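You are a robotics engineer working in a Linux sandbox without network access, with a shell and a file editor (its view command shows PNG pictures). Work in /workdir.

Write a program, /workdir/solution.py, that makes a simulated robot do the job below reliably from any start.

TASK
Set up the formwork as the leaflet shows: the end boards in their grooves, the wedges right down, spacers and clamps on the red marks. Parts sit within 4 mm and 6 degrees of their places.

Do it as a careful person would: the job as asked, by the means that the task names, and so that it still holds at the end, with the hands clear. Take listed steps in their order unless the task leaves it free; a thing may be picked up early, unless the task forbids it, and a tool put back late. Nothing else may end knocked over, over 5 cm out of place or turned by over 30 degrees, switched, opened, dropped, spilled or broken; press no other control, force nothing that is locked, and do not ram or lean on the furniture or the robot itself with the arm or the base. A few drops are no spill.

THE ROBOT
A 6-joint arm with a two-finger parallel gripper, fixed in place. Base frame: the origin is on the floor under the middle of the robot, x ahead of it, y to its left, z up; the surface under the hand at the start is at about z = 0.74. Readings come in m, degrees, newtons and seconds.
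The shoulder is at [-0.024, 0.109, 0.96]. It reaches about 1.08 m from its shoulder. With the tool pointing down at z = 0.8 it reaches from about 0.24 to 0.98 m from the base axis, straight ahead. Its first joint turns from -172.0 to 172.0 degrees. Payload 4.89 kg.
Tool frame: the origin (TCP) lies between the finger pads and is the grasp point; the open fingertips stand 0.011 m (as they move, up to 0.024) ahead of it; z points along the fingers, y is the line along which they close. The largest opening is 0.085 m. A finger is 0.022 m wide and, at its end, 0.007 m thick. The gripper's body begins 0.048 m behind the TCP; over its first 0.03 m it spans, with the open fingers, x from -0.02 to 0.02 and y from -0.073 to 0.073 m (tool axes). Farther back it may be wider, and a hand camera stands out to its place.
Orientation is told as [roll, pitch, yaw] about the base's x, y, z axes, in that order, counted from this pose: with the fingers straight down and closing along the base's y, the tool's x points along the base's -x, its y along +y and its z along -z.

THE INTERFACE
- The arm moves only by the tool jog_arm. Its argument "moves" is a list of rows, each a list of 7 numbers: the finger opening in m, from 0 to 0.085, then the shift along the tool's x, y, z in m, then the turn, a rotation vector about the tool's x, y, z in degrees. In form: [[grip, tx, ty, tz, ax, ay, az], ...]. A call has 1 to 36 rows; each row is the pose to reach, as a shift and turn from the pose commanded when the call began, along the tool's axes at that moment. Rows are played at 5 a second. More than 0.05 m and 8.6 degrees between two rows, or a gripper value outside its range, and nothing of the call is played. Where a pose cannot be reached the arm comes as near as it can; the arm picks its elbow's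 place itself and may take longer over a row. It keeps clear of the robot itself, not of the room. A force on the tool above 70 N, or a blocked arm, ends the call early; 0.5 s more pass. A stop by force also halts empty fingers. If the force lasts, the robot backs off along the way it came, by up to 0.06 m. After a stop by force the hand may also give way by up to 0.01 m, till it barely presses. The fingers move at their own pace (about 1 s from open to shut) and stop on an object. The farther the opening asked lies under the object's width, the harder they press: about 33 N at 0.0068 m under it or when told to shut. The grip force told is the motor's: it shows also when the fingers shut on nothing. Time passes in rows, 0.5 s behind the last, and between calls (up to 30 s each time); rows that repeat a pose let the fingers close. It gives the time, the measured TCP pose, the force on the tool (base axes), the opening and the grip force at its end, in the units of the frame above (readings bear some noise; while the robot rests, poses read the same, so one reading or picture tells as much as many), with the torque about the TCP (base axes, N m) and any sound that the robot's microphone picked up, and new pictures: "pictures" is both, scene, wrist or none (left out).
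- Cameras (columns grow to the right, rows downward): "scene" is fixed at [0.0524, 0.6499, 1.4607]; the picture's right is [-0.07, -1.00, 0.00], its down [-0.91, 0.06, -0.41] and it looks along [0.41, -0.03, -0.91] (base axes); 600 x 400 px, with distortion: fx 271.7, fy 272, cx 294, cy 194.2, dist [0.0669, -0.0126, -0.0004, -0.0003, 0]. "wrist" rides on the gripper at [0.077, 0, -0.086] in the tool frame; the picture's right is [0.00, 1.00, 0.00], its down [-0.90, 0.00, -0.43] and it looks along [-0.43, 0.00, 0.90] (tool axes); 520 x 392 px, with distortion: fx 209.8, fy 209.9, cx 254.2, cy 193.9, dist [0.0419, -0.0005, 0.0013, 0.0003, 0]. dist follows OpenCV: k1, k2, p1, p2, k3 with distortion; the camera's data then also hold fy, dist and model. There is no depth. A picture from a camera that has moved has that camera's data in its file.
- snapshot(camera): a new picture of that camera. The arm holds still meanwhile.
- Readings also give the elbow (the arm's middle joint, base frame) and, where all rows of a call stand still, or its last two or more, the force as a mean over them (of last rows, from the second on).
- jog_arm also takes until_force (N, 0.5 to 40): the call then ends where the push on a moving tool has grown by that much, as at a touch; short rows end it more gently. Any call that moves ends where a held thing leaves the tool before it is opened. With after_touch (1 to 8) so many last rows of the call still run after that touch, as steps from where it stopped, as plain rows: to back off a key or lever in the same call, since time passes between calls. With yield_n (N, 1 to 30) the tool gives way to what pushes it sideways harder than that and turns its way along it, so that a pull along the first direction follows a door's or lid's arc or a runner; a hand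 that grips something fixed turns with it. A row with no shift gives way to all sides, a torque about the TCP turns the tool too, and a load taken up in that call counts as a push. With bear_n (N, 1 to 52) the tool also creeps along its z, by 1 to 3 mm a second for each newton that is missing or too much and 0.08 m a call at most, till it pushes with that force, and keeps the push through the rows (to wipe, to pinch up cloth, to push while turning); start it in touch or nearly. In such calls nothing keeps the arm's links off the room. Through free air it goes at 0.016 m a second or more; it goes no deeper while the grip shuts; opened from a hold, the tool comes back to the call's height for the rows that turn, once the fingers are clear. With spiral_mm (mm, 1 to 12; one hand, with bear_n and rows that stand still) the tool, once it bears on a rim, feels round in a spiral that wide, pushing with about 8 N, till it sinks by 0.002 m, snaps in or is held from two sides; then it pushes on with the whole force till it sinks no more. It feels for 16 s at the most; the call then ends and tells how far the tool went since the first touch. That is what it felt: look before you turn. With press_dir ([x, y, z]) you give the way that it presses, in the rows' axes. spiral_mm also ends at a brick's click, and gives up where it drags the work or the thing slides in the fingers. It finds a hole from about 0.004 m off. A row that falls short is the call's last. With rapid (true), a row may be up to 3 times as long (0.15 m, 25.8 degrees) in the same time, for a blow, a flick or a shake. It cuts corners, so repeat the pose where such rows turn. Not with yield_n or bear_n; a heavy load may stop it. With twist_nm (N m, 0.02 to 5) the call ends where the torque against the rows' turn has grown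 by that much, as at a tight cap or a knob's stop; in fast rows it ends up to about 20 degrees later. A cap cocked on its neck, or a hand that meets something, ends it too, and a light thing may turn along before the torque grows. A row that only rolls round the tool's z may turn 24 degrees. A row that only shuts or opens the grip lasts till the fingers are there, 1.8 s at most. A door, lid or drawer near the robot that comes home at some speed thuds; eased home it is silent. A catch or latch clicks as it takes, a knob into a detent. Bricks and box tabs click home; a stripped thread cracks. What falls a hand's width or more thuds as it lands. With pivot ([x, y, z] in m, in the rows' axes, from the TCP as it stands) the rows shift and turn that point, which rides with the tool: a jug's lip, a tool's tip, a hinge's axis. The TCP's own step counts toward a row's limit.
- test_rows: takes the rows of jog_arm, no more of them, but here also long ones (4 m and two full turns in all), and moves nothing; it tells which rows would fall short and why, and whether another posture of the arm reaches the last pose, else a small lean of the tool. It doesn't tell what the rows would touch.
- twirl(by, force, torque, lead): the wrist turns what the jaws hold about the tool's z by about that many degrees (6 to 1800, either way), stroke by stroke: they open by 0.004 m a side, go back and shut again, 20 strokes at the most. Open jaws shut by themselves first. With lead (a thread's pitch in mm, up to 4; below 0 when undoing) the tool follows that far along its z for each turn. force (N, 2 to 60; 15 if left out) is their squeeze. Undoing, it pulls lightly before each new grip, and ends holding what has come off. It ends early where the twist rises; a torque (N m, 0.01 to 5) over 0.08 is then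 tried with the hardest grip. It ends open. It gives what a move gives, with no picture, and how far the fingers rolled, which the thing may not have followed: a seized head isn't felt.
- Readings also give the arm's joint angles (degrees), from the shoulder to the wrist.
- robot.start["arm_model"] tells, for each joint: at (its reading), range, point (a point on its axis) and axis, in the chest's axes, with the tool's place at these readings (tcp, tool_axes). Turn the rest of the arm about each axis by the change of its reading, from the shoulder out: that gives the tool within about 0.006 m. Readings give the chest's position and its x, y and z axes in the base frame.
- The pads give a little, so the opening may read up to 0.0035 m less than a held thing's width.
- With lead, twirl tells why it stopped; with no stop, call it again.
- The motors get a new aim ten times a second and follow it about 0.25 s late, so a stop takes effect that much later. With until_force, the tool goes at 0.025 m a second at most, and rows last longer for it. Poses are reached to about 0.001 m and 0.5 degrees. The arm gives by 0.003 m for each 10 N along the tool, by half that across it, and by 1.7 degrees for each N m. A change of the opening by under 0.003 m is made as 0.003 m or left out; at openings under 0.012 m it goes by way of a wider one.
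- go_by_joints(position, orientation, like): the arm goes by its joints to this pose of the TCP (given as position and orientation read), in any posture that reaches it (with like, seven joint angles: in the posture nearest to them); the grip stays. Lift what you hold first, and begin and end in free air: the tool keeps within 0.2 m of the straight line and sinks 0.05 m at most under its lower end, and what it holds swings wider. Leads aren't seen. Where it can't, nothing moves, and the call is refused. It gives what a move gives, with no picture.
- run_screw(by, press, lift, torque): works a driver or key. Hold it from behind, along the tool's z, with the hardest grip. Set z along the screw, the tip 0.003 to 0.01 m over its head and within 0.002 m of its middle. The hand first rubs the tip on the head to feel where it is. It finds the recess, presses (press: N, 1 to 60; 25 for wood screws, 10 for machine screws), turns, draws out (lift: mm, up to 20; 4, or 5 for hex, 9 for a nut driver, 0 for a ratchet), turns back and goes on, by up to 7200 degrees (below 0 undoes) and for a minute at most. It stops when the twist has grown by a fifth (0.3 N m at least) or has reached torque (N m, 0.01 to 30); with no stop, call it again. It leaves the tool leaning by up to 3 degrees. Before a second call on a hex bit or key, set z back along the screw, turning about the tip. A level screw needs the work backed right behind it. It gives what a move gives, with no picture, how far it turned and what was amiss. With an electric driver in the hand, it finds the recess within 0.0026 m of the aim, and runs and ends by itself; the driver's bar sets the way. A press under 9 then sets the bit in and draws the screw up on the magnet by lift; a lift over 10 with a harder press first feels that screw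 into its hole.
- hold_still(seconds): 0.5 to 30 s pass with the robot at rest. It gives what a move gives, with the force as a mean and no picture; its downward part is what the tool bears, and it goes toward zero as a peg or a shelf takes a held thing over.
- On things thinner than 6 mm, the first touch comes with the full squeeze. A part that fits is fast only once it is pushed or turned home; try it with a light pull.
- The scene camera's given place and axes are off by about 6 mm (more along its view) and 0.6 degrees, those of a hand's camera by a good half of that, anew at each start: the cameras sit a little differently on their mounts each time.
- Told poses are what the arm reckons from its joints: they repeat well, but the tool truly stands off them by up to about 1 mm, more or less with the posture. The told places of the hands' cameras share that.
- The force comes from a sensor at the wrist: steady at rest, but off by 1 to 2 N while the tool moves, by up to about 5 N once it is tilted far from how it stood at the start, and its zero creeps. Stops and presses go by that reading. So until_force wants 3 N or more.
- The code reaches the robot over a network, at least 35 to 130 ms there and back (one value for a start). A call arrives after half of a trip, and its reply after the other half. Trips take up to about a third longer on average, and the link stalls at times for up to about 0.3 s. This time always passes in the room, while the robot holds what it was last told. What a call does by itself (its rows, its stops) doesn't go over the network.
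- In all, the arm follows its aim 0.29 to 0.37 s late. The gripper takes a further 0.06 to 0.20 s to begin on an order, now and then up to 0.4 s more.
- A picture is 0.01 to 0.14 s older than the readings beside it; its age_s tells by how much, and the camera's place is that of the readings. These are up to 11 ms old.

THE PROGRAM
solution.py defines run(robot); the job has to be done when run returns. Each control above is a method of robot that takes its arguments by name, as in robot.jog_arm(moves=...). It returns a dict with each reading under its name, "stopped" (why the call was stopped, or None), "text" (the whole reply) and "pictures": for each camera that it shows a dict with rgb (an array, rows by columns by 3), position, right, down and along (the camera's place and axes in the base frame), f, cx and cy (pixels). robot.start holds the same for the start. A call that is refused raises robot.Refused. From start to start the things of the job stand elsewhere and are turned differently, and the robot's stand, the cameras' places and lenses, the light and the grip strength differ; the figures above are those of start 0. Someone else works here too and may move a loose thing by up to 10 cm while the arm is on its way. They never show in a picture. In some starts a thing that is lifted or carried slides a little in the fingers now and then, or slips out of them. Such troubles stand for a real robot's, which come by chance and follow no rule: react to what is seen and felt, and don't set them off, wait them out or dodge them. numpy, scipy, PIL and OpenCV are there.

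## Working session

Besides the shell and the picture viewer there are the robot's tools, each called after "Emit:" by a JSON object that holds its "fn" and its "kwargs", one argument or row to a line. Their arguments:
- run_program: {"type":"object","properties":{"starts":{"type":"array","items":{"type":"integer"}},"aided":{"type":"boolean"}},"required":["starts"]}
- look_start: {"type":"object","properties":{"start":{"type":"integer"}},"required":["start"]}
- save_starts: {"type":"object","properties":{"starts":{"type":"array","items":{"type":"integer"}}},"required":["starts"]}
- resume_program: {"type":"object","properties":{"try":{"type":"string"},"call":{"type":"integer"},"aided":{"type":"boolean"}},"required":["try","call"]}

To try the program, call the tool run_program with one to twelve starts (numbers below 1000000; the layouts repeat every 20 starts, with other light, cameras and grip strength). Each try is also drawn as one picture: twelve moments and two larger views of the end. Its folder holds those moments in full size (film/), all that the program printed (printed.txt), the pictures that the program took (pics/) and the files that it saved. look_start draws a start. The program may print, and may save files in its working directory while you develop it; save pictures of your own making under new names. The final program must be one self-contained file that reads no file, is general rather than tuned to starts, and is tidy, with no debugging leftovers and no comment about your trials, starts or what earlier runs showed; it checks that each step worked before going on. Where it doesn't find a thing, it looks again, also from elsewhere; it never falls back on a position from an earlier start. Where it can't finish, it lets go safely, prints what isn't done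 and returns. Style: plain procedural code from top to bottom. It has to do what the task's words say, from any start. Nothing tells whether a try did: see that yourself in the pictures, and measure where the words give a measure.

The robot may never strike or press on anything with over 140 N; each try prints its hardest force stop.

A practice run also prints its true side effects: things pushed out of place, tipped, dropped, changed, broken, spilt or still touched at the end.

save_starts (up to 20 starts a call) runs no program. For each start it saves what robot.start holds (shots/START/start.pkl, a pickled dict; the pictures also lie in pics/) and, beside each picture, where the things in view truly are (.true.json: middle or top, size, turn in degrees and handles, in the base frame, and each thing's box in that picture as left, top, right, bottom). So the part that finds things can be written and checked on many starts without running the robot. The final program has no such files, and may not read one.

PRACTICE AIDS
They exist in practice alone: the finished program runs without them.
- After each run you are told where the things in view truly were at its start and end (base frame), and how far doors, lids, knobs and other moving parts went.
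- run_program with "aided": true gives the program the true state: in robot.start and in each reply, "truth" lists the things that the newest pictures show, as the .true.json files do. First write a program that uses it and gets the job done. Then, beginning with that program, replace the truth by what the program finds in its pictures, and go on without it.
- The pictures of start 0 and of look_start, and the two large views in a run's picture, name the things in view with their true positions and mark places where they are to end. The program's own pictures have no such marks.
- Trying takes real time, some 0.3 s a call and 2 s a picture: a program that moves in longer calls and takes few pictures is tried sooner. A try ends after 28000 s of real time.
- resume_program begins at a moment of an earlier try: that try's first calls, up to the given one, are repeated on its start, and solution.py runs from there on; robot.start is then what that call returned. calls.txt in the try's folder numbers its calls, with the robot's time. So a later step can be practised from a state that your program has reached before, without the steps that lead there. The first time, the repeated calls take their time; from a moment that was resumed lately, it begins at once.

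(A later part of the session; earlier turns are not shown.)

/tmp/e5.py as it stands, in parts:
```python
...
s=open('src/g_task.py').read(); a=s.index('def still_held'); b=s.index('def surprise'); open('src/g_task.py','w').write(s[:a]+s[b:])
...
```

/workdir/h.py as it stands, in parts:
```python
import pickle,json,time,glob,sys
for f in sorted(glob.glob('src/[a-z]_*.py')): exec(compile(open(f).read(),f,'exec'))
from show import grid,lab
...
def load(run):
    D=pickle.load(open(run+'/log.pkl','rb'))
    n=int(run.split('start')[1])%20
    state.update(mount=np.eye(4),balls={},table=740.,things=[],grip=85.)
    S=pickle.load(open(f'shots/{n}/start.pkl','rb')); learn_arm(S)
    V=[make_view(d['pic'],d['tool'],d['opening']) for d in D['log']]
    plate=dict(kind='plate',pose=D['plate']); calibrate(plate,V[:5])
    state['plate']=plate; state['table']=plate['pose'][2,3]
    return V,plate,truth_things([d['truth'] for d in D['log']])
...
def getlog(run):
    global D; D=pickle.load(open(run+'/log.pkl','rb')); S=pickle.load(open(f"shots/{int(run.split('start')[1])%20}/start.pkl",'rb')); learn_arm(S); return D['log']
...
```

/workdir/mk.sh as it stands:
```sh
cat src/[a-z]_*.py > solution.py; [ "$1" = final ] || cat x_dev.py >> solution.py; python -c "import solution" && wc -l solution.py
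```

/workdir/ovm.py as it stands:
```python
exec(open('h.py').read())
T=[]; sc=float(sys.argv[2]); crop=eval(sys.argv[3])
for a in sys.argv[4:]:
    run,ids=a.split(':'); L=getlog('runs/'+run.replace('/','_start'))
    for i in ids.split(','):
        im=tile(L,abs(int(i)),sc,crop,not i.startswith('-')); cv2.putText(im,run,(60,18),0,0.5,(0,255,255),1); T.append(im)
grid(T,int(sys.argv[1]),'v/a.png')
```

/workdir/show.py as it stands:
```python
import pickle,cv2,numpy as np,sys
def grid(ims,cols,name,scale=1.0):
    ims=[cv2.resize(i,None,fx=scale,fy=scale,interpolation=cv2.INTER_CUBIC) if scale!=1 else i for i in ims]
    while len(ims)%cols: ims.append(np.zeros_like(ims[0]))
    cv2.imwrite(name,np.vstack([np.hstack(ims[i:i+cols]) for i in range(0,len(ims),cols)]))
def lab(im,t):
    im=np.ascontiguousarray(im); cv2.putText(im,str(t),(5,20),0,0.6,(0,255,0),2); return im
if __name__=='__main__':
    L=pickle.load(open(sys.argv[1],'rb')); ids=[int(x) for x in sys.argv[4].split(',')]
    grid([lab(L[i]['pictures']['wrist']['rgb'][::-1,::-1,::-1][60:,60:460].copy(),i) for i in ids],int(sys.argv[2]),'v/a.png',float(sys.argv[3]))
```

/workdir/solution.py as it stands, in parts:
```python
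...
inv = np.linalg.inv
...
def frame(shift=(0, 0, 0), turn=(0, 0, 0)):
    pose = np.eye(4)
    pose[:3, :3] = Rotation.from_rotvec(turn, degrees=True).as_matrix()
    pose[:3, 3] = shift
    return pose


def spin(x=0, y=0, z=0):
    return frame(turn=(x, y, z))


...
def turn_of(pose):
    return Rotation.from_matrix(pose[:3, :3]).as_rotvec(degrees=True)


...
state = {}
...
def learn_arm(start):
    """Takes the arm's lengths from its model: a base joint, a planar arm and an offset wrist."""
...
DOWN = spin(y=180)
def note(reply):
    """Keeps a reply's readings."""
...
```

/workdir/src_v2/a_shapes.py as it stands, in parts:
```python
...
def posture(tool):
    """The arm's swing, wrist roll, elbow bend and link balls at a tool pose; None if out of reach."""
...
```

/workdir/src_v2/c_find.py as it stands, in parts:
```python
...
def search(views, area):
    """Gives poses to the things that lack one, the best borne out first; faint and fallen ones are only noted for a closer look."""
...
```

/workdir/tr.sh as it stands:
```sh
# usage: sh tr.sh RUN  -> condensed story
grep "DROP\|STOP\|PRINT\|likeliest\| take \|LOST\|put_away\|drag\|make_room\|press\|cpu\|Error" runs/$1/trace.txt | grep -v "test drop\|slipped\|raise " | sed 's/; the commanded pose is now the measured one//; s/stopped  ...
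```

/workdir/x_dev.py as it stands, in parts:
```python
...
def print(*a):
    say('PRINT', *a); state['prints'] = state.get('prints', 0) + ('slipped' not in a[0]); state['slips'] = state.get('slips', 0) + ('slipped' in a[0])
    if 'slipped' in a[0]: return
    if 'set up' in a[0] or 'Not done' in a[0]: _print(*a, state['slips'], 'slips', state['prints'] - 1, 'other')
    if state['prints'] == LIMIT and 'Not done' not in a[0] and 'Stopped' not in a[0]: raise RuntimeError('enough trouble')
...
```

Emit:
{"fn": "run_program", "kwargs": {
  "starts": [43,46,48,49,51,54,57,59],
  "aided": true
}}

```text
start 43: the program ran to its end; ended at 3725 s after 1279 calls; force stops 0; side effects: form spacer2 is still touched; picture: runs/015_start43/film.png
truly, at the start (base frame, m): side board middle [0.336, 0.698, 0.775], turned -132.0 degrees; end board middle [0.703, 0.32, 0.775], turned 47.0 degrees; oak wedge middle [0.832, 0.436, 0.788], turned -21.0 degrees; bar spacer middle [0.626, 0.158, 0.753], turned 128.0 degrees; reinforcing bar middle [0.228, 0.812, 0.757], turned -61.0 degrees; duct pipe middle [0.765, 0.487, 0.775], turned 77.0 degrees; form clamp middle [0.767, 0.224, 0.761], turned -46.0 degrees; side board middle [0.308, 0.746, 0.775], turned 45.0 degrees; end board middle [0.76, 0.36, 0.775], turned 62.0 degrees; oak wedge middle [0.895, 0.411, 0.788], turned -21.0 degrees; bar spacer middle [0.647, 0.311, 0.753], turned 134.0 degrees; reinforcing bar middle [0.247, 0.776, 0.757], turned -61.0 degrees; duct pipe middle [0.858, 0.192, 0.775], turned -14.0 degrees; form clamp middle [0.791, 0.084, 0.761], turned -48.0 degrees
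truly, at the end (base frame, m): side board middle [0.458, 0.471, 0.796], turned 135.0 degrees; end board middle [0.414, 0.604, 0.796], turned 135.0 degrees; oak wedge middle [0.471, 0.432, 0.804], turned 135.0 degrees; bar spacer middle [0.577, 0.442, 0.774], turned -136.0 degrees; reinforcing bar middle [0.228, 0.812, 0.757], turned -61.0 degrees; duct pipe middle [0.765, 0.487, 0.775], turned 77.0 degrees; form clamp middle [0.767, 0.224, 0.761], turned -46.0 degrees; side board middle [0.547, 0.56, 0.796], turned -45.0 degrees; end board middle [0.59, 0.427, 0.796], turned 135.0 degrees; oak wedge middle [0.418, 0.486, 0.804], turned 135.0 degrees; bar spacer middle [0.561, 0.458, 0.859], turned -135.0 degrees; reinforcing bar middle [0.247, 0.776, 0.757], turned -61.0 degrees; duct pipe middle [0.858, 0.192, 0.775], turned -14.0 degrees; form clamp middle [0.791, 0.084, 0.761], turned -48.0 degrees; wedge stand middle [0.864, 0.424, 0.758], turned -22.0 degrees; leaflet middle [0.736, 0.766, 0.873], turned -43.0 degrees
^^^^^^^^^^^^^^^^^^^^^^^^^^^^^^
RuntimeError: enough trouble

start 46: the program ran to its end; ended at 1095 s after 432 calls; force stops 0; side effects: none; picture: runs/015_start46/film.png
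truly, at the start (base frame, m): side board middle [0.397, 0.658, 0.775], turned 53.0 degrees; end board middle [0.731, 0.309, 0.775], turned 43.0 degrees; oak wedge middle [0.674, 0.545, 0.782], turned -17.0 degrees; bar spacer middle [0.656, 0.179, 0.753], turned -31.0 degrees; reinforcing bar middle [0.245, 0.828, 0.757], turned -34.0 degrees; duct pipe middle [0.474, 0.186, 0.775], turned -10.0 degrees; form clamp middle [0.782, 0.17, 0.761], turned -33.0 degrees; side board middle [0.349, 0.743, 0.775], turned 46.0 degrees; end board middle [0.83, 0.324, 0.775], turned 57.0 degrees; oak wedge middle [0.914, 0.35, 0.788], turned -41.0 degrees; bar spacer middle [0.678, 0.246, 0.753], turned -60.0 degrees; reinforcing bar middle [0.279, 0.805, 0.757], turned -34.0 degrees; duct pipe middle [0.953, 0.239, 0.775], turned -114.0 degrees; form clamp middle [0.813, 0.077, 0.761], turned -46.0 degrees
truly, at the end (base frame, m): side board middle [0.494, 0.437, 0.796], turned 135.0 degrees; end board middle [0.45, 0.569, 0.796], turned 135.0 degrees; oak wedge middle [0.508, 0.397, 0.804], turned -45.0 degrees; bar spacer middle [0.597, 0.423, 0.774], turned 45.0 degrees; reinforcing bar middle [0.519, 0.464, 0.783], turned -135.0 degrees; duct pipe middle [0.562, 0.456, 0.796], turned 14.0 degrees; form clamp middle [0.478, 0.541, 0.824], turned -45.0 degrees; side board middle [0.582, 0.525, 0.796], turned -45.0 degrees; end board middle [0.627, 0.393, 0.796], turned 135.0 degrees; oak wedge middle [0.453, 0.453, 0.804], turned 135.0 degrees; bar spacer middle [0.477, 0.542, 0.774], turned 45.0 degrees; reinforcing bar middle [0.555, 0.499, 0.783], turned -135.0 degrees; duct pipe middle [0.513, 0.505, 0.796], turned -92.0 degrees; form clamp middle [0.599, 0.421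, 0.824], turned -45.0 degrees; leaflet middle [0.777, 0.681, 0.873], turned -40.0 degrees; bar rack middle [0.263, 0.816, 0.75], turned -34.0 degrees
The formwork is set up. 3 slips 0 other

start 48: the program ran to its end; ended at 1640 s after 631 calls; force stops 0; side effects: none; picture: runs/015_start48/film.png
truly, at the start (base frame, m): side board middle [0.39, 0.708, 0.775], turned -143.0 degrees; end board middle [0.699, 0.263, 0.775], turned 57.0 degrees; oak wedge middle [0.78, 0.421, 0.788], turned -44.0 degrees; bar spacer middle [0.43, 0.25, 0.753], turned 55.0 degrees; reinforcing bar middle [0.301, 0.926, 0.757], turned -57.0 degrees; duct pipe middle [0.659, 0.586, 0.775], turned 175.0 degrees; form clamp middle [0.847, 0.301, 0.761], turned -51.0 degrees; side board middle [0.351, 0.767, 0.775], turned 48.0 degrees; end board middle [0.738, 0.349, 0.775], turned 34.0 degrees; oak wedge middle [0.828, 0.374, 0.788], turned -44.0 degrees; bar spacer middle [0.588, 0.201, 0.753], turned -18.0 degrees; reinforcing bar middle [0.323, 0.891, 0.757], turned -57.0 degrees; duct pipe middle [0.718, 0.525, 0.775], turned -157.0 degrees; form clamp middle [0.645, 0.081, 0.761], turned -48.0 degrees
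truly, at the end (base frame, m): side board middle [0.458, 0.472, 0.796], turned 135.0 degrees; end board middle [0.414, 0.604, 0.796], turned 135.0 degrees; oak wedge middle [0.472, 0.433, 0.804], turned -45.0 degrees; bar spacer middle [0.441, 0.576, 0.774], turned 45.0 degrees; reinforcing bar middle [0.484, 0.498, 0.783], turned -135.0 degrees; duct pipe middle [0.477, 0.541, 0.796], turned -169.0 degrees; form clamp middle [0.563, 0.456, 0.824], turned -45.0 degrees; side board middle [0.546, 0.56, 0.796], turned -45.0 degrees; end board middle [0.591, 0.428, 0.796], turned 135.0 degrees; oak wedge middle [0.418, 0.486, 0.804], turned -45.0 degrees; bar spacer middle [0.563, 0.455, 0.774], turned 45.0 degrees; reinforcing bar middle [0.52, 0.533, 0.783], turned -134.0 degrees; duct pipe middle [0.527, 0.491, 0.796], turned -154.0 degrees; form clamp middle [0.442, 0.576, 0.824], turned -45.0 degrees; leaflet middle [0.763, 0.74, 0.873], turned -43.0 degrees; wedge stand middle [0.804, 0.398, 0.758], turned -44.0 degrees
The formwork is set up. 3 slips 2 other

start 49: the program ran to its end; ended at 790 s after 257 calls; force stops 0; side effects: none; picture: runs/015_start49/film.png
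truly, at the start (base frame, m): side board middle [0.208, 0.758, 0.775], turned -134.0 degrees; end board middle [0.64, 0.506, 0.775], turned 52.0 degrees; oak wedge middle [0.651, 0.594, 0.782], turned -155.0 degrees; bar spacer middle [0.362, 0.363, 0.753], turned -138.0 degrees; reinforcing bar middle [0.186, 0.987, 0.757], turned -53.0 degrees; duct pipe middle [0.553, 0.209, 0.775], turned -157.0 degrees; form clamp middle [0.761, 0.436, 0.761], turned -54.0 degrees; side board middle [0.248, 0.878, 0.775], turned 38.0 degrees; end board middle [0.697, 0.512, 0.775], turned 47.0 degrees; oak wedge middle [0.767, 0.535, 0.788], turned -45.0 degrees; bar spacer middle [0.591, 0.453, 0.753], turned -25.0 degrees; reinforcing bar middle [0.211, 0.954, 0.757], turned -53.0 degrees; duct pipe middle [0.591, 0.321, 0.775], turned -41.0 degrees; form clamp middle [0.715, 0.205, 0.761], turned -34.0 degrees
truly, at the end (base frame, m): 
^^^^^^^^^^^^^^^^^^^^^^^^^^^^^^
RuntimeError: enough trouble

start 51: the program ran to its end; ended at 1347 s after 479 calls; force stops 0; side effects: none; picture: runs/015_start51/film.png
truly, at the start (base frame, m): side board middle [0.586, 0.246, 0.775], turned 178.0 degrees; end board middle [0.655, -0.288, 0.775], turned -4.0 degrees; oak wedge middle [0.75, -0.18, 0.782], turned -24.0 degrees; bar spacer middle [0.417, -0.321, 0.753], turned 73.0 degrees; reinforcing bar middle [0.561, 0.416, 0.757], turned -82.0 degrees; duct pipe middle [0.425, -0.179, 0.775], turned 137.0 degrees; form clamp middle [0.639, -0.383, 0.761], turned -94.0 degrees; side board middle [0.661, 0.3, 0.775], turned -3.0 degrees; end board middle [0.703, -0.269, 0.775], turned 9.0 degrees; oak wedge middle [0.904, -0.261, 0.782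], turned 55.0 degrees; bar spacer middle [0.591, -0.296, 0.753], turned -90.0 degrees; reinforcing bar middle [0.567, 0.375, 0.757], turned -82.0 degrees; duct pipe middle [0.805, -0.52, 0.775], turned 148.0 degrees; form clamp middle [0.482, -0.475, 0.761], turned 114.0 degrees; bar rack middle [0.564, 0.396, 0.75], turned -82.0 degrees
truly, at the end (base frame, m): side board middle [0.558, 0.01, 0.796], turned 90.0 degrees; end board middle [0.62, 0.135, 0.796], turned 90.0 degrees; oak wedge middle [0.539, -0.029, 0.804], turned 90.0 degrees; bar spacer middle [0.62, -0.077, 0.774], turned -180.0 degrees; reinforcing bar middle [0.595, 0.01, 0.783], turned 180.0 degrees; duct pipe middle [0.62, -0.025, 0.796], turned 166.0 degrees; form clamp middle [0.62, -0.075, 0.824], turned -90.0 degrees; side board middle [0.682, 0.009, 0.796], turned -90.0 degrees; end board middle [0.619, -0.115, 0.796], turned 90.0 degrees; oak wedge middle [0.54, 0.047, 0.804], turned -90.0 degrees; bar spacer middle [0.62, 0.096, 0.774], turned 0.0 degrees; reinforcing bar middle [0.645, 0.01, 0.783], turned -180.0 degrees; duct pipe middle [0.62, 0.045, 0.796], turned -177.0 degrees; form clamp middle [0.619, 0.095, 0.824], turned 90.0 degrees; leaflet middle [0.957, 0.016, 0.873], turned -91.0 degrees; bar rack middle [0.564, 0.395, 0.75], turned -82.0 degrees
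The formwork is set up. 4 slips 2 other

start 54: the program ran to its end; ended at 2087 s after 812 calls; force stops 0; side effects: none; picture: runs/015_start54/film.png
truly, at the start (base frame, m): side board middle [0.294, 0.635, 0.775], turned 43.0 degrees; end board middle [0.674, 0.32, 0.775], turned 52.0 degrees; oak wedge middle [0.616, 0.551, 0.782], turned 90.0 degrees; bar spacer middle [0.509, 0.187, 0.753], turned 106.0 degrees; reinforcing bar middle [0.205, 0.826, 0.757], turned -65.0 degrees; duct pipe middle [0.857, 0.527, 0.775], turned 126.0 degrees; form clamp middle [0.735, 0.198, 0.761], turned -45.0 degrees; side board middle [0.224, 0.679, 0.775], turned 47.0 degrees; end board middle [0.699, 0.359, 0.775], turned 53.0 degrees; oak wedge middle [0.794, 0.184, 0.782], turned 177.0 degrees; bar spacer middle [0.64, 0.267, 0.753], turned -62.0 degrees; reinforcing bar middle [0.223, 0.789, 0.757], turned -65.0 degrees; duct pipe middle [0.682, 0.509, 0.775], turned -117.0 degrees; form clamp middle [0.669, 0.03, 0.761], turned 111.0 degrees
truly, at the end (base frame, m): side board middle [0.51, 0.525, 0.796], turned -45.0 degrees; end board middle [0.555, 0.393, 0.796], turned 135.0 degrees; oak wedge middle [0.383, 0.45, 0.804], turned 135.0 degrees; bar spacer middle [0.528, 0.42, 0.774], turned -135.0 degrees; reinforcing bar middle [0.449, 0.464, 0.783], turned -135.0 degrees; duct pipe middle [0.442, 0.505, 0.796], turned 143.0 degrees; form clamp middle [0.406, 0.541, 0.824], turned -45.0 degrees; side board middle [0.423, 0.436, 0.796], turned 135.0 degrees; end board middle [0.377, 0.568, 0.796], turned 135.0 degrees; oak wedge middle [0.437, 0.397, 0.804], turned 135.0 degrees; bar spacer middle [0.406, 0.542, 0.774],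 turned 45.0 degrees; reinforcing bar middle [0.484, 0.498, 0.783], turned -135.0 degrees; duct pipe middle [0.491, 0.456, 0.796], turned -119.0 degrees; form clamp middle [0.527, 0.421, 0.824], turned 135.0 degrees; leaflet middle [0.675, 0.753, 0.873], turned -45.0 degrees; wedge stand middle [0.778, 0.382, 0.758], turned -45.0 degrees
The formwork is set up. 4 slips 3 other

start 57: the program ran to its end; ended at 1164 s after 392 calls; force stops 0; side effects: form side2 is still touched; picture: runs/015_start57/film.png
truly, at the start (base frame, m): side board middle [0.336, 0.759, 0.775], turned 41.0 degrees; end board middle [0.614, 0.341, 0.775], turned 39.0 degrees; oak wedge middle [0.664, 0.471, 0.782], turned 77.0 degrees; bar spacer middle [0.449, 0.226, 0.753], turned -150.0 degrees; reinforcing bar middle [0.217, 0.917, 0.757], turned -76.0 degrees; duct pipe middle [0.833, 0.367, 0.775], turned 0.0 degrees; form clamp middle [0.672, 0.222, 0.761], turned -50.0 degrees; side board middle [0.213, 0.725, 0.775], turned 41.0 degrees; end board middle [0.674, 0.373, 0.775], turned 41.0 degrees; oak wedge middle [0.683, 0.528, 0.782], turned -70.0 degrees; bar spacer middle [0.593, 0.297, 0.753], turned -42.0 degrees; reinforcing bar middle [0.227, 0.877, 0.757], turned -76.0 degrees; duct pipe middle [0.786, 0.331, 0.775], turned -158.0 degrees; form clamp middle [0.734, 0.122, 0.761], turned 0.0 degrees; wedge stand middle [0.742, 0.417, 0.758], turned -45.0 degrees
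truly, at the end (base frame, m): side board middle [0.476, 0.56, 0.796], turned -45.0 degrees; end board middle [0.126, 0.592, 0.775], turned 166.0 degrees; oak wedge middle [0.664, 0.471, 0.782], turned 77.0 degrees; bar spacer middle [0.45, 0.225, 0.753], turned -150.0 degrees; reinforcing bar middle [0.217, 0.917, 0.757], turned -76.0 degrees; duct pipe middle [0.833, 0.367, 0.775], turned 0.0 degrees; form clamp middle [0.672, 0.222, 0.761], turned -50.0 degrees; side board middle [0.252, 0.358, 0.997], turned 159.0 degrees; oak wedge middle [0.548, 0.022, 0.747], turned -90.0 degrees; bar spacer middle [0.593, 0.297, 0.753], turned -42.0 degrees; reinforcing bar middle [0.227, 0.877, 0.757], turned -76.0 degrees; duct pipe middle [0.786, 0.331, 0.775], turned -158.0 degrees; form clamp middle [0.734, 0.122, 0.761], turned 0.0 degrees
^^^^^^^^^^^^^^^^^^^^^^^^^^^^^^
RuntimeError: enough trouble

start 59: the program ran to its end; ended at 1193 s after 456 calls; force stops 0; side effects: none; picture: runs/015_start59/film.png
truly, at the start (base frame, m): side board middle [0.631, 0.316, 0.775], turned 180.0 degrees; end board middle [0.633, -0.14, 0.775], turned 7.0 degrees; oak wedge middle [0.754, -0.119, 0.788], turned -83.0 degrees; bar spacer middle [0.43, -0.112, 0.753], turned -37.0 degrees; reinforcing bar middle [0.638, 0.513, 0.757], turned -77.0 degrees; duct pipe middle [0.63, -0.394, 0.775], turned 152.0 degrees; form clamp middle [0.589, -0.302, 0.761], turned -71.0 degrees; side board middle [0.575, 0.393, 0.775], turned 3.0 degrees; end board middle [0.683, -0.192, 0.775], turned 14.0 degrees; oak wedge middle [0.74, -0.319, 0.782], turned 11.0 degrees; bar spacer middle [0.55, -0.156, 0.753], turned -103.0 degrees; reinforcing bar middle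 [0.647, 0.473, 0.757], turned -77.0 degrees; duct pipe middle [0.858, -0.157, 0.775], turned 25.0 degrees; form clamp middle [0.5, -0.4, 0.761], turned 111.0 degrees; bar rack middle [0.643, 0.493, 0.75], turned -77.0 degrees
truly, at the end (base frame, m): side board middle [0.683, 0.111, 0.796], turned -90.0 degrees; end board middle [0.62, 0.235, 0.796], turned 90.0 degrees; oak wedge middle [0.54, 0.073, 0.804], turned -90.0 degrees; bar spacer middle [0.62, 0.024, 0.774], turned 0.0 degrees; reinforcing bar middle [0.645, 0.11, 0.783], turned 179.0 degrees; duct pipe middle [0.62, 0.075, 0.796], turned -166.0 degrees; form clamp middle [0.621, 0.025, 0.824], turned -90.0 degrees; side board middle [0.558, 0.11, 0.796], turned 90.0 degrees; end board middle [0.62, -0.015, 0.796], turned 90.0 degrees; oak wedge middle [0.54, 0.149, 0.804], turned 90.0 degrees; bar spacer middle [0.621, 0.196, 0.774], turned 0.0 degrees; reinforcing bar middle [0.595, 0.111, 0.783], turned 179.0 degrees; duct pipe middle [0.62, 0.145, 0.796], turned 31.0 degrees; form clamp middle [0.62, 0.196, 0.824], turned 90.0 degrees; leaflet middle [0.935, 0.149, 0.873], turned -100.0 degrees; wedge stand middle [0.758, -0.153, 0.758], turned -83.0 degrees
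The formwork is set up. 3 slips 2 other
```

```bash
cd /workdir; for s in 49 57; do echo "== $s"; sh tr.sh 015_start$s | head -60; done
```

```text
== 49
[147 p21] DROP (moved) side [-284 25 35] up[-0.0, -0.0, 1] -> [-272. 26 35] up[0.0, 0.0, 1]
[151 p22] review side LOST [-272. 26 0] [0. -0. -81]
[151 p22] PRINT side board: things are not where they were
[173 p27] likeliest 5 0.76 side [-285 25 34] up[0.0, -0.0, 1]
[221 p32] likeliest 5 0.76 side [-285 25 35] up[-0.0, -0.0, -1]
[251 p34] DROP (moved) side [-285 26 35] up[-0.0, -0.0, -1] -> [-268 -27. 35] up[0.0, -0.0, -1]
[255 p35] review side LOST [-268 -27. 70. ] [-179 -0. 66]
[255 p35] PRINT side board: things are not where they were
[279 p40] likeliest 5 0.77 side [-285 26. 34] up[0.0, -0.0, 1]
[320 p45] likeliest 5 0.76 side [-285 25 34] up[0.0, -0.0, -1]
[402 p53] DROP end 0.0
[433 p58] review end LOST [290 86 0. ] [0. -0. 1]
[433 p58] likeliest 5 0.66 end [289 106 27. ] up[-0.01, 0.73, 0.68]
[474 p63] likeliest 5 0.73 end [288 106 28. ] up[0.01, -0.73, -0.68]
[474 p63] likeliest 5 0.66 end [299 21 21] up[0.0, -0.89, -0.45]
[527 p68] likeliest 5 0.69 end [299 22 21] up[0.0, -0.89, 0.45]
[544 p70] take end [299 22 21] up[0.0, -0.89, 0.45] cost 64 slant 27 69 76.5
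[602 p76] take end [-379 -240 7] up[0.0, -1.0, 0] cost 40 slant 30 69 85
[666 p82] take end [-380 -240 57] up[1.0, -0.0, 0] cost 14 slant 45 14 30.8
[720 p87] make_room end [288 107 28] up[0.01, -0.73, -0.68]
[720 p87] PRINT end board: it cannot be taken as it lies
[731 p89] make_room end [288 107 28] up[0.01, -0.73, -0.68]
[731 p89] PRINT end board: it cannot be taken as it lies
[742 p91] make_room end [288 107 28] up[0.01, -0.73, -0.68]
[742 p91] PRINT end board: it cannot be taken as it lies
[754 p93] make_room end [288 107 28] up[0.01, -0.73, -0.68]
[754 p93] PRINT end board: it cannot be taken as it lies
[766 p95] make_room end [288 107 28] up[0.01, -0.73, -0.68]
[766 p95] PRINT end board: it cannot be taken as it lies
[778 p97] make_room end [288 107 28] up[0.01, -0.73, -0.68]
[778 p97] PRINT end board: it cannot be taken as it lies
[790 p99] make_room end [288 107 28] up[0.01, -0.73, -0.68]
[790 p99] PRINT end board: it cannot be taken as it lies
RuntimeError: enough trouble
[790 p99] cpu 266 wall jog/snap [747. 137.]
== 57
[126 p21] likeliest 5 0.60 rack [-416 123 9] up[0.0, -0.0, 1]
[151 p26] likeliest 5 0.66 rack [-416 124 9] up[0.0, -0.0, 1]
[272 p41] DROP (moved) end [252 4 34] up[-0.0, 0.0, 1] -> [267 27 34] up[0.0, -0.0, 1]
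[276 p42] review end LOST [267 27 0. ] [-0. -0. 150]
[276 p42] PRINT end board: things are not where they were
[306 p47] likeliest 5 0.70 end [252 3. 34] up[-0.0, -0.0, 1]
[343 p52] likeliest 5 0.71 end [252 3 34] up[-0.0, -0.0, 1]
[383 p57] DROP end 0.0
[426 p62] likeliest 5 0.73 end [-125 -3 55] up[0.0, -0.0, 1]
[464 p67] likeliest 5 0.76 end [-125 -3 55] up[0.0, -0.0, 1]
[497 p70] DROP wedge 0.0
[531 p75] likeliest 5 0.65 wedge [21. -12 36] up[-0.54, 0.84, 0.06]
[570 p80] likeliest 5 0.72 wedge [21 -12. 36] up[0.53, -0.85, 0.05]
[585 p82] DROP (moved) wedge [198 131 43. ] up[-0.0, -0.0, 1] -> [207 156 43. ] up[0.0, 0.0, 1]
[585 p82] make_room wedge [21 -12. 36] up[0.53, -0.85, 0.05]
[603 p83] STOP row 12: the held thing left the tool ['heard: thud'] 0 [0.0, 0.5, 0]
[635 p88] likeliest 5 0.79 end [-271 -160 34] up[0.0, -0.0, 1]
[669 p93] likeliest 5 0.82 end [-271. -160 34] up[0.0, -0.0, 1]
[685 p95] make_room wedge [21 -12. 36] up[0.53, -0.85, 0.05]
[736 p101] make_room wedge [21 -12 36] up[0.53, -0.85, 0.05]
[764 p102] DROP side 0.0
[795 p107] review spacer LOST [216 -193. 0] [-0. 0. 75.]
[795 p107] likeliest 5 0.81 side [123 -193 27] up[0.1, -0.99, -0.07]
[851 p112] likeliest 5 0.81 side [123 -192 27] up[-0.1, -0.99, 0.06]
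[851 p112] likeliest 5 0.49 spacer [217 -194 13] up[0.0, -0.0, 1]
[908 p117] likeliest 5 0.58 spacer [217 -194 13] up[0.0, -0.0, 1]
[928 p119] make_room wedge [21 -12. 36] up[0.53, -0.85, 0.05]
[928 p119] drag wedge [21 -12. 36] up[0.53, -0.85, 0.05] [-0. -30. 0.]
[972 p124] review wedge LOST [207 156 0] [0. -0. 116]
[972 p124] likeliest 5 0.70 wedge [18 -21 34] up[0.38, -0.92, 0.05]
[1011 p129] likeliest 5 0.74 wedge [18 -20 34] up[0.39, -0.92, 0.06]
[1011 p129] likeliest 5 0.70 wedge [196 132 42. ] up[0.0, -0.0, 1]
[1061 p134] likeliest 5 0.76 wedge [197 131 42] up[0.0, -0.0, 1]
[1061 p134] take wedge [18 -23. 34] up[0.39, -0.92, 0.06] cost 7 slant 23 35 51
[1119 p140] take side [124 -191 27] up[0.1, 0.99, 0.06] cost 34 slant 40 69 85
[1145 p141] PRINT side board: the hand was stopped on its way
[1146 p141] put_away
[1148 p141] PRINT side board: the hand was stopped on its way
[1149 p141] put_away
[1150 p141] PRINT side board: the hand was stopped on its way
[1152 p141] put_away
[1153 p141] PRINT side board: the hand was stopped on its way
[1154 p141] put_away
[1156 p141] PRINT side board: the hand was stopped on its way
[1157 p141] put_away
[1158 p141] PRINT side board: the hand was stopped on its way
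[1160 p141] put_away
[1161 p141] PRINT side board: the hand was stopped on its way
[1163 p141] put_away
[1164 p141] PRINT side board: the hand was stopped on its way
 put_away()
 File "solution.py", line 1694, in put_away
RuntimeError: enough trouble
[1164 p141] cpu 336 wall jog/snap [1055. 187.]
```

```bash
cd /workdir && sh tr.sh 015_start43 | head -70
```

```text
[134 p21] likeliest 5 0.78 bar [-363 4 16] up[-0.0, 0.0, 1]
[172 p26] likeliest 5 0.76 bar [-364. 4 16] up[-0.0, 0.0, 1]
[277 p37] DROP end 0.0
[307 p42] likeliest 5 0.80 end [286 70 34] up[0.0, -0.0, 1]
[344 p47] likeliest 5 0.78 end [286 70 34] up[0.0, -0.0, 1]
[415 p55] STOP row 6: the held thing left the tool [] 0 [-0.1, 0.0, -0]
[445 p60] likeliest 5 0.80 end [281 2 34] up[0.0, -0.0, 1]
[485 p65] likeliest 5 0.80 end [281 2 34] up[0.0, -0.0, 1]
[649 p82] DROP (moved) spacer [247 -43 13] up[-0.0, -0.0, 1] -> [311 -96. 13] up[-0.0, -0.0, 1]
[655 p83] review spacer LOST [311 -96. -0] [-0. 0. 12]
[655 p83] PRINT spacer: things are not where they were
[682 p88] likeliest 5 0.67 spacer [246 -43. 13] up[0.0, -0.0, 1]
[724 p93] likeliest 5 0.67 spacer [247. -43. 13] up[0.0, -0.0, 1]
[761 p96] DROP spacer 0.0
[798 p101] likeliest 5 0.23 spacer [-66 218 47] up[0.05, -0.65, -0.76]
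[929 p128] likeliest 5 0.57 spacer [102 -19. 69] up[-0.8, -0.0, 0]
[974 p133] likeliest 5 0.24 spacer [197 20 10] up[0.0, 1.0, -0]
[1015 p138] likeliest 5 0.22 spacer [-203 35 21] up[-0.13, 0.38, -0.92]
[1058 p143] likeliest 5 0.35 spacer [402 -16 12] up[-0.06, 0.04, -1]
[1101 p148] likeliest 5 0.24 spacer [198 19 13] up[0.0, -0.0, -1]
[1135 p153] likeliest 5 0.32 spacer [402 11 13] up[0.0, -0.0, -1]
[1169 p158] likeliest 5 0.21 spacer [26 -24 34] up[-0.0, -0.0, -1]
[1210 p163] likeliest 5 0.32 spacer [92 2 32. ] up[0.0, 1.0, 0]
[1259 p170] likeliest 5 0.26 spacer [243 -64 13] up[-0.0, -0.0, -1]
[1388 p197] likeliest 5 0.57 spacer [102 -19 69] up[-0.8, -0.0, 0]
[1432 p202] likeliest 5 0.24 spacer [197 20 10] up[0.0, 1.0, -0]
[1474 p207] likeliest 5 0.20 spacer [-205 -25 20] up[-0.02, -0.22, -0.98]
[1516 p212] likeliest 5 0.36 spacer [401 -9 13. ] up[0.04, -0.03, -1]
[1558 p217] likeliest 5 0.25 spacer [514. -78 13] up[0.0, -0.0, -1]
[1590 p222] likeliest 5 0.32 spacer [403 11 13] up[0.0, -0.0, -1]
[1624 p227] likeliest 5 0.25 spacer [33. -46 34] up[0.0, 0.0, -1]
[1664 p232] likeliest 5 0.24 spacer [-118 -119 32. ] up[0.0, 1.0, -0]
[1664 p232] DROP (moved) spacer [247 -43. 13] up[0.0, -0.0, 1] -> [259 -43 13] up[0.0, 0.0, 1]
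[1684 p233] review spacer LOST [259 -43 -0] [0. -0. 166.]
[1684 p233] PRINT spacer: things are not where they were
[1711 p238] likeliest 5 0.65 spacer [247 -43. 13] up[0.0, -0.0, 1]
[1753 p243] likeliest 5 0.66 spacer [247. -42 13] up[0.0, -0.0, 1]
[1753 p243] likeliest 5 0.29 spacer [397 12 13] up[-0.0, 0.0, -1]
[1808 p248] likeliest 5 0.27 spacer [247 -20 13] up[0.0, 0.0, -1]
[1938 p275] likeliest 5 0.57 spacer [102 -19 69] up[0.8, 0.0, 0]
[1981 p280] likeliest 5 0.23 spacer [197 20 10] up[0.0, 1.0, -0]
[2022 p285] likeliest 5 0.23 spacer [-195 -71 13] up[0.0, -0.0, -1]
[2064 p290] likeliest 5 0.32 spacer [203 20 15] up[-0.05, 0.12, -0.99]
[2099 p295] likeliest 5 0.24 spacer [402 -16 13] up[-0.0, 0.0, -1]
[2131 p300] likeliest 5 0.25 spacer [32 -46 34] up[0.0, 0.0, -1]
[2169 p305] likeliest 5 0.23 spacer [-130 -139 13] up[-0.0, -0.0, -1]
[2216 p312] likeliest 5 0.29 spacer [247 -20 13] up[-0.0, -0.0, -1]
[2344 p339] likeliest 5 0.56 spacer [102 -19 69] up[0.8, 0.0, 0]
[2385 p344] likeliest 5 0.62 spacer [403 -43. 5] up[-0.08, 0.8, -0]
[2483 p352] PRINT spacer: the part does not go in
[2484 p352] put_away
[2527 p357] likeliest 5 0.64 spacer [-409 -272 13] up[0.0, 0.0, 1]
[2565 p362] likeliest 5 0.69 spacer [-409 -272 13] up[0.0, 0.0, 1]
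[2673 p371] PRINT spacer: the part does not go in
[2675 p371] put_away
[2717 p376] likeliest 5 0.64 spacer [-410 -268 13] up[0.0, 0.0, 1]
[2754 p381] likeliest 5 0.69 spacer [-410 -268 14. ] up[0.0, 0.0, 1]
[2788 p384] DROP spacer 0.0
[2822 p389] likeliest 5 0.66 spacer [-277 -195 13] up[0.0, 0.0, 1]
[2861 p394] likeliest 5 0.68 spacer [-278 -194 13] up[0.0, 0.0, 1]
[2967 p403] PRINT spacer: the part does not go in
[2969 p403] put_away
[3010 p408] likeliest 5 0.64 spacer [-408 -271 13] up[0.0, 0.0, 1]
[3048 p413] likeliest 5 0.69 spacer [-408 -271 13] up[0.0, 0.0, 1]
[3158 p423] PRINT spacer: the part does not go in
[3160 p423] put_away
[3202 p428] likeliest 5 0.65 spacer [-410 -268 13] up[0.0, 0.0, 1]
[3241 p433] likeliest 5 0.69 spacer [-410 -268 13] up[0.0, 0.0, 1]
[3347 p442] PRINT spacer: the part does not go in
[3349 p442] put_away
```

```bash
cd /workdir && grep -A22 "^\[1119 c.*take side" runs/015_start57/trace.txt | cut -c1-160; python ovm.py 4 1 "(60,460,40,392)" 015/43:-124,-125,-126,-127,-128,-129,-130,-131 
```

```text
[1119 c370 p140] take side [ 124.9 -191.8   27.7] up[0.1, 0.99, 0.06] cost 34.9 grasp [ 6.7  6.7 35. ] slant 40 69.8 85
[1129 c372 p141]   review spacer [ 2.6 -0.5 -0. ][-0.  -0.   0.1]
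[1140 c377 p141]   taken 69.9 41.7 [ 1.7  0.6 -3.7]
[1140 c378 p141] SHORT clock: 1144.7
position: [0.2501, 0.3566, 1.0069]
orientation: [7.9, -10.6, -11.3]
force: [-0.3, -0.5, -1.6]
ft_torque: [0.05, -0.04, 0.01]
width: 0.0699
grip_force: 41.5
joint angles: [45.3, -17.3, 0.0, 129.0, 124.1, 94.4, 55.4]
elbow: [-0.0339, -0.0849, 1.366]
out of reach, approached as far as the
[1145 c378 p141] PRINT side board: the hand was stopped on its way
[1146 c379 p141] put_away
[1146 c380 p141] SHORT clock: 1147.6
position: [0.2491, 0.3571, 1.0067]
orientation: [7.7, -11.3, -11.3]
force: [-0.4, -0.2, -1.5]
ft_torque: [0.02, -0.03, -0.01]
width: 0.0699
grip_force: 42.3
joint angles: [46.0, -17.2, 0.0, 129.1, 124.5, 95.2, 55.9]
```

View /workdir/v/a.png

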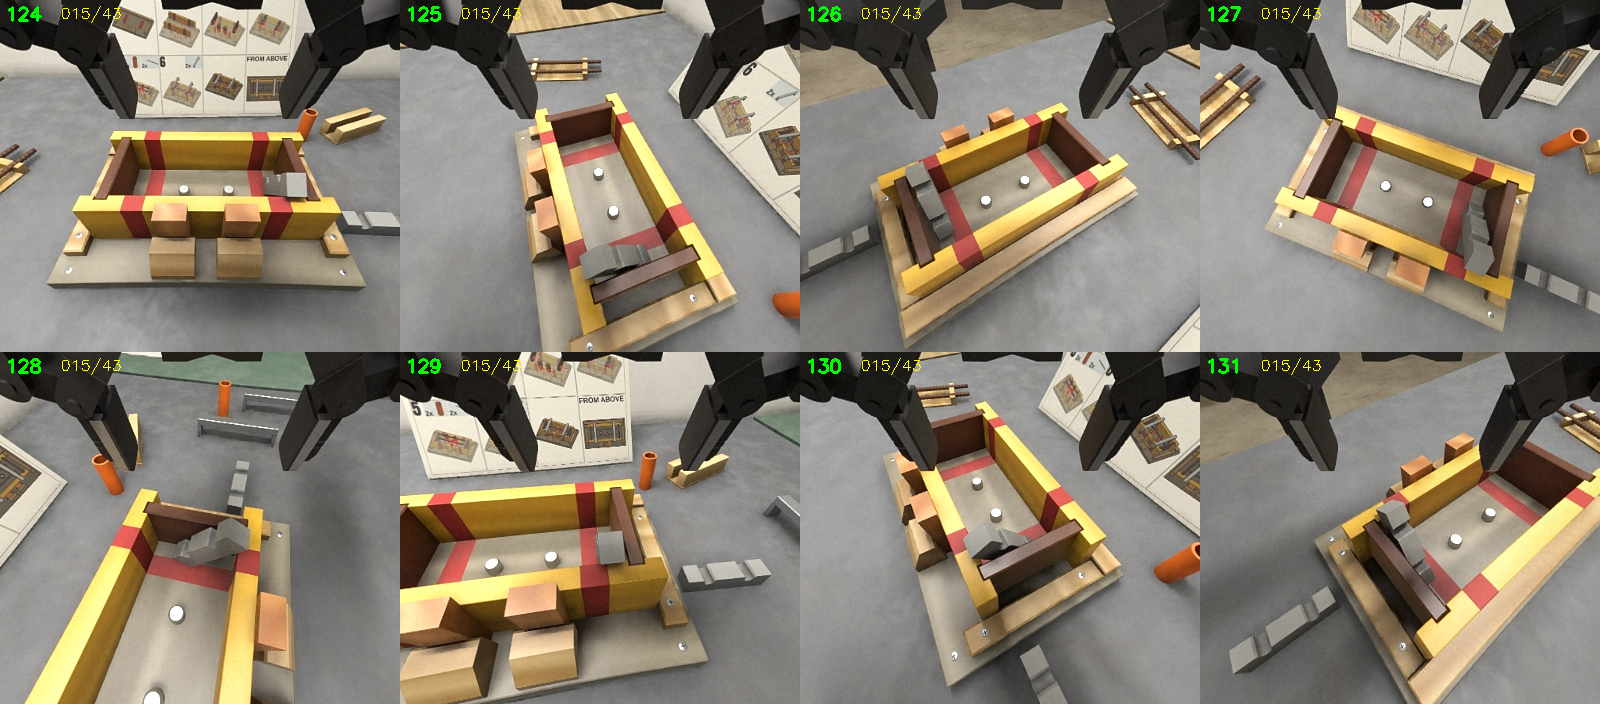

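```bash
cd /workdir && python -c "
import pickle
S=pickle.load(open('shots/17/start.pkl','rb')); m=S['arm_model']; print(m['range'],m['at'],m['point'],m['axis'])"; grep -h -A9 "SHORT" runs/01*/trace.txt | grep "position\|joint\|orient" | paste - - - | sed 's/position: //; s/orientation: //; s/joint angles: //' | awk '!s[substr($0,1,5)substr($0,9,5)]++' | head -20; grep -n -i "reach\|short" runs/015_start57/calls.txt | head -3; python ovm.py 4 1 "(60,460,40,392)" 015/43:345,346 015/49:86,87; ls runs/015_start57
```

```text
[[-170.0, 170.0], [-95.0, 112.0], [0.0, 0.0], [2.0, 164.0], [-66.0, 273.0], [-170.0, 170.0], [-175.0, 175.0]] [39.02, -8.75, 0.0, 103.37, 94.56, 90.01, 39.07] [[0.06, 0.0, 0.0], [-0.0269, 0.1072, 0.0], [-0.0269, 0.1072, 0.0], [0.0053, -0.0353, 0.42], [0.3089, 0.2107, 0.3885], [0.229, 0.3094, 0.3885], [0.3066, 0.3723, 0.2884]] [[0.0, 0.0, 1.0], [-0.6295, 0.777, 0.0], [0.0, 0.0, 0.0], [-0.6295, 0.777, 0.0], [0.6295, -0.777, 0.0], [-0.777, -0.6295, 0.0009], [-0.0006, -0.0006, -1.0]]
[0.2361, 0.3972, 1.026]	[1.6, -18.0, 48.5]	[47.0, -17.1, 0.0, 128.2, 129.1, 88.0, -1.5]
[0.2501, 0.3566, 1.0069]	[7.9, -10.6, -11.3]	[45.3, -17.3, 0.0, 129.0, 124.1, 94.4, 55.4]
[0.2491, 0.3571, 1.0067]	[7.7, -11.3, -11.3]	[46.0, -17.2, 0.0, 129.1, 124.5, 95.2, 55.9]
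calls.txt
film
film.png
log.pkl
pics
printed.txt
solution.py
trace.txt
```

View /workdir/v/a.png

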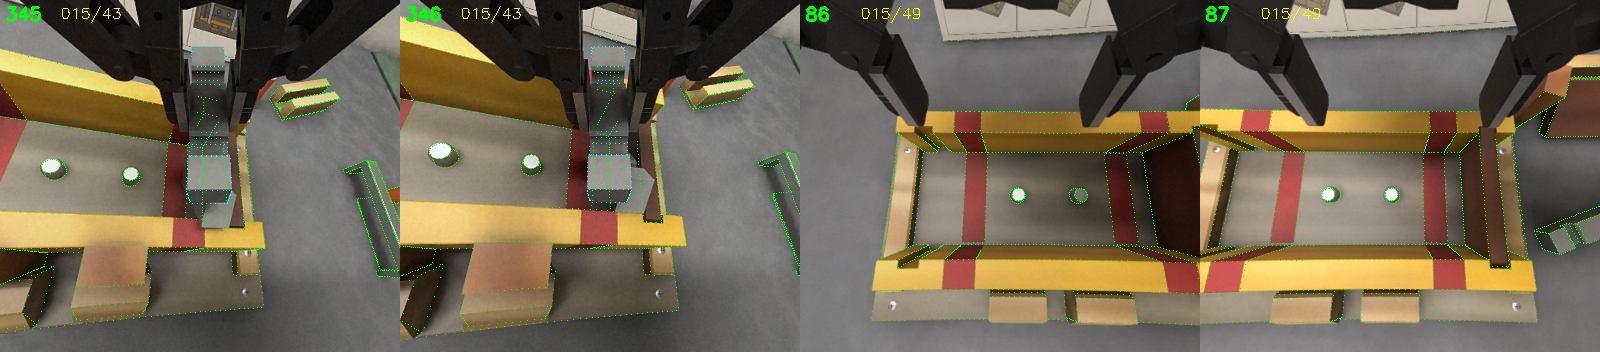

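```bash
cd /workdir && sh mk.sh final && cat >> solution.py <<'E'

def run(robot):
    state.update(robot=robot, mount=np.eye(4), bias=np.zeros(3), table=740.0, things=[], held=None, grip=85.0)
    learn_arm(robot.start); note(robot.start); state['aim'] = state['tool']
    out = open('out.txt', 'w'); print(robot.start['joint angles'], file=out)
    for bearing in (-50, -25, 0, 25, 45, 60, 75, 90):
        for z, pitch in ((820, 0), (1000, 0), (1000, -20), (1100, 15)):
            poses = [spin(z=bearing) @ frame((r, 0, z), (0, pitch, 0)) @ DOWN for r in range(600, 250, -10)]
            steps = [inv(state['aim']) @ p for p in poses]
            rows = [[0.085, *(s[:3, 3] / 1000).tolist(), *turn_of(s).tolist()] for s in steps]
            try: r = robot.test_rows(moves=rows)
            except Exception as e: r = dict(text=str(e))
            print(bearing, z, pitch, repr(r['text'][:330]), file=out)
E
```

```text
1866 solution.py
```

Emit:
{"fn": "run_program", "kwargs": {
  "starts": [17],
  "aided": true
}}

```text
start 17: the program ran to its end; ended at 4 s after 32 calls; force stops 0; side effects: none; picture: runs/016_start17/film.png
truly, at the start (base frame, m): side board middle [0.336, 0.759, 0.775], turned 41.0 degrees; end board middle [0.614, 0.341, 0.775], turned 39.0 degrees; oak wedge middle [0.664, 0.471, 0.782], turned 77.0 degrees; bar spacer middle [0.449, 0.226, 0.753], turned -150.0 degrees; reinforcing bar middle [0.217, 0.917, 0.757], turned -76.0 degrees; duct pipe middle [0.833, 0.367, 0.775], turned 0.0 degrees; form clamp middle [0.672, 0.222, 0.761], turned -50.0 degrees; side board middle [0.213, 0.725, 0.775], turned 41.0 degrees; end board middle [0.674, 0.373, 0.775], turned 41.0 degrees; oak wedge middle [0.683, 0.528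, 0.782], turned -70.0 degrees; bar spacer middle [0.593, 0.297, 0.753], turned -42.0 degrees; reinforcing bar middle [0.227, 0.877, 0.757], turned -76.0 degrees; duct pipe middle [0.786, 0.331, 0.775], turned -158.0 degrees; form clamp middle [0.734, 0.122, 0.761], turned 0.0 degrees
truly, at the end (base frame, m): side board middle [0.336, 0.759, 0.775], turned 41.0 degrees; end board middle [0.614, 0.341, 0.775], turned 39.0 degrees; oak wedge middle [0.664, 0.471, 0.782], turned 77.0 degrees; bar spacer middle [0.449, 0.226, 0.753], turned -150.0 degrees; reinforcing bar middle [0.217, 0.917, 0.757], turned -76.0 degrees; duct pipe middle [0.833, 0.367, 0.775], turned 0.0 degrees; form clamp middle [0.672, 0.222, 0.761], turned -50.0 degrees; side board middle [0.213, 0.725, 0.775], turned 41.0 degrees; end board middle [0.674, 0.373, 0.775], turned 41.0 degrees; oak wedge middle [0.683, 0.528, 0.782], turned -70.0 degrees; bar spacer middle [0.593, 0.297, 0.753], turned -42.0 degrees; reinforcing bar middle [0.227, 0.877, 0.757], turned -76.0 degrees; duct pipe middle [0.786, 0.331, 0.775], turned -158.0 degrees; form clamp middle [0.734, 0.122, 0.761], turned 0.0 degrees
```

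```bash
cd /workdir && head -3 runs/016_start17/out.txt; cut -c1-150 runs/016_start17/out.txt | tail -30
```

```text
[39.0, -8.8, 0.0, 103.4, 94.6, 90.0, 39.1]
-50 820 0 "would fall short: row 33, 34, 35 (row 33: the arm would meet the robot's body; short by 0.006 m and 0.0 degrees; no clear posture reaches the last pose from here; it does with the tool turned by [-10.0, 11.0, 0.0] degrees about the base axes)"
-50 1000 0 'every row is in reach'
-50 1000 -20 'every row is in reach'
-50 1100 15 'every row is in reach'
-25 820 0 "would fall short: row 31, 32, 33, 34, 35 (row 31: the arm would meet the robot's body; short by 0.005 m and 0.0 degrees; no clear posture r
-25 1000 0 'every row is in reach'
-25 1000 -20 "would fall short: row 34, 35 (row 34: the arm would meet the robot's body; short by 0.006 m and 0.0 degrees; no clear posture reaches th
-25 1100 15 'every row is in reach'
0 820 0 "would fall short: row 31, 32, 33, 34, 35 (row 31: the arm would meet the robot's body; short by 0.013 m and 0.0 degrees; another posture of t
0 1000 0 'every row is in reach'
0 1000 -20 "would fall short: row 34, 35 (row 34: the arm can't take that pose from this posture; short by 0.01 m and 0.0 degrees; no clear posture re
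0 1100 15 'every row is in reach'
25 820 0 "would fall short: row 31, 32, 33, 34, 35 (row 31: the arm would meet the robot's body; short by 0.006 m and 0.0 degrees; no clear posture re
25 1000 0 'every row is in reach'
25 1000 -20 "would fall short: row 35 (row 35: the arm can't take that pose from this posture; short by 0.009 m and 0.0 degrees; no clear posture reac
25 1100 15 'every row is in reach'
45 820 0 "would fall short: row 33, 34, 35 (row 33: the arm would meet the robot's body; short by 0.011 m and 0.0 degrees; no clear posture reaches th
45 1000 0 'every row is in reach'
45 1000 -20 'every row is in reach'
45 1100 15 'every row is in reach'
60 820 0 "would fall short: row 34, 35 (row 34: the arm would meet the robot's body; short by 0.008 m and 0.0 degrees; no clear posture reaches the la
60 1000 0 "would fall short: row 22, 23, 24, 25, 26, 27, 28, 29, 30, 31, 32, 33, 34, 35 (row 22: the arm would meet the robot's body; short by 0.01 m 
60 1000 -20 "would fall short: row 16, 17, 18, 19, 20, 21, 22, 23, 24, 25, 26, 27, 28, 29, 30, 31, 32, 33, 34, 35 (row 16: the arm would meet the robo
60 1100 15 "would fall short: row 26, 27, 28, 29, 30, 31, 32, 33, 34, 35 (row 26: the arm would meet the robot's body; short by 0.005 m and 0.0 degree
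75 820 0 "would fall short: row 35 (row 35: the arm would meet the robot's body; short by 0.011 m and 0.0 degrees; no clear posture reaches the last p
75 1000 0 "would fall short: row 23, 24, 25, 26, 27, 28, 29, 30, 31, 32, 33, 34, 35 (row 23: the arm would meet the robot's body; short by 0.01 m and 
75 1000 -20 "would fall short: row 17, 18, 19, 20, 21, 22, 23, 24, 25, 26, 27, 28, 29, 30, 31, 32, 33, 34, 35 (row 17: the arm would meet the robot's 
75 1100 15 "would fall short: row 27, 28, 29, 30, 31, 32, 33, 34, 35 (row 27: the arm would meet the robot's body; short by 0.005 m and 0.0 degrees; n
90 820 0 'every row is in reach'
90 1000 0 "would fall short: row 23, 24, 25, 26, 27, 28, 29, 30, 31, 32, 33, 34, 35 (row 23: the arm would meet the robot's body; short by 0.009 m and
90 1000 -20 "would fall short: row 17, 18, 19, 20, 21, 22, 23, 24, 25, 26, 27, 28, 29, 30, 31, 32, 33, 34, 35 (row 17: the arm would meet the robot's 
90 1100 15 "would fall short: row 27, 28, 29, 30, 31, 32, 33, 34, 35 (row 27: the arm would meet the robot's body; short by 0.005 m and 0.0 degrees; a
```

```bash
cd /workdir && cat > t23.py <<'E'
exec(open('h.py').read().replace("exec(compile(open(f).read(),f,'exec'))","exec(compile(open(f).read().replace('roll=roll,','roll=roll, rise=degrees(rise), elbow=arm[\"base\"]+elbow@plane,').replace('< 330:','< 130:').replace('> 105:','> 185:').replace('bend < 150','bend < 170'),f,'exec'))"))
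import re
learn_arm(pickle.load(open('shots/17/start.pkl','rb')))
for l in open('runs/016_start17/out.txt').read().split('\n')[1:-1]:
    b,z,p=map(int,l.split()[:3]); m=re.search(r'short: row (\d+)',l); r=600-10*((int(m.group(1)) if m else 36)-2)
    j=posture(spin(z=b)@frame((r,0,z),(0,p,0))@DOWN)
    if b>=25: print(b,z,p,r,bool(m),j and (round(j['swing']),round(j['rise'],1),j['elbow'].round()))
R=[]
for n in range(20):
    S=pickle.load(open(f'shots/{n}/start.pkl','rb')); R.append(S['joint angles'][:2])
print(np.array(R).T)
R=[]
for r in glob.glob('runs/012*'):
    for e in getlog(r):
        j=posture(e['tool']); R.append((j['rise'],j['swing']))
print(np.array(sorted(R)[::-1][:60:3]).T.round())
E
python t23.py
```

```text
25 820 0 310 True (-1, 107.9, array([ -71.,    2., 1364.]))
25 1000 0 260 False (-8, 141.8, array([-270.,   48., 1223.]))
25 1000 -20 270 True (-47, 172.0, array([-227.,  308., 1019.]))
25 1100 15 260 False (1, 126.3, array([-192.,   -2., 1302.]))
45 820 0 290 True (22, 109.5, array([ -71.,  -54., 1360.]))
45 1000 0 260 False (19, 138.0, array([-239., -102., 1244.]))
45 1000 -20 260 False (-9, 167.2, array([-349.,   66., 1054.]))
45 1100 15 260 False (25, 123.9, array([-154., -101., 1313.]))
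60 820 0 280 True (40, 108.4, array([ -42.,  -86., 1363.]))
60 1000 0 400 True (47, 106.8, array([ -24.,  -90., 1367.]))
60 1000 -20 460 True (46, 106.7, array([ -24.,  -88., 1367.]))
60 1100 15 360 True (48, 105.9, array([ -18.,  -86., 1369.]))
75 820 0 270 True (57, 106.8, array([  -7., -103., 1367.]))
75 1000 0 390 True (63, 106.0, array([   7., -104., 1368.]))
75 1000 -20 450 True (62, 105.7, array([   7., -102., 1369.]))
75 1100 15 350 True (64, 105.1, array([  11.,  -99., 1370.]))
90 820 0 260 False (73, 105.3, array([  27., -107., 1370.]))
90 1000 0 390 True (79, 103.4, array([  41.,  -96., 1373.]))
90 1000 -20 450 True (78, 103.0, array([  41.,  -93., 1374.]))
90 1100 15 350 True (80, 102.7, array([  43.,  -92., 1374.]))
[[ 37.8 -32.4  35.9  -2.7   2.8   0.7  60.3  29.9  15.3  -4.8  18.1 -15.4  67.2  22.8  32.4  -1.8 -11.8  39.  -31.7  22.8]
 [-12.6   7.2  -5.5   6.7   3.9   1.4  -9.9   4.7  12.6  11.1 -11.7   5.6   5.5 -14.9  12.1   6.7   1.5  -8.8   6.4  12.9]]Traceback (most recent call last):
  File "/workdir/t23.py", line 15, in <module>
    j=posture(e['tool']); R.append((j['rise'],j['swing']))
                                    ~^^^^^^^^
TypeError: 'NoneType' object is not subscriptable
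```

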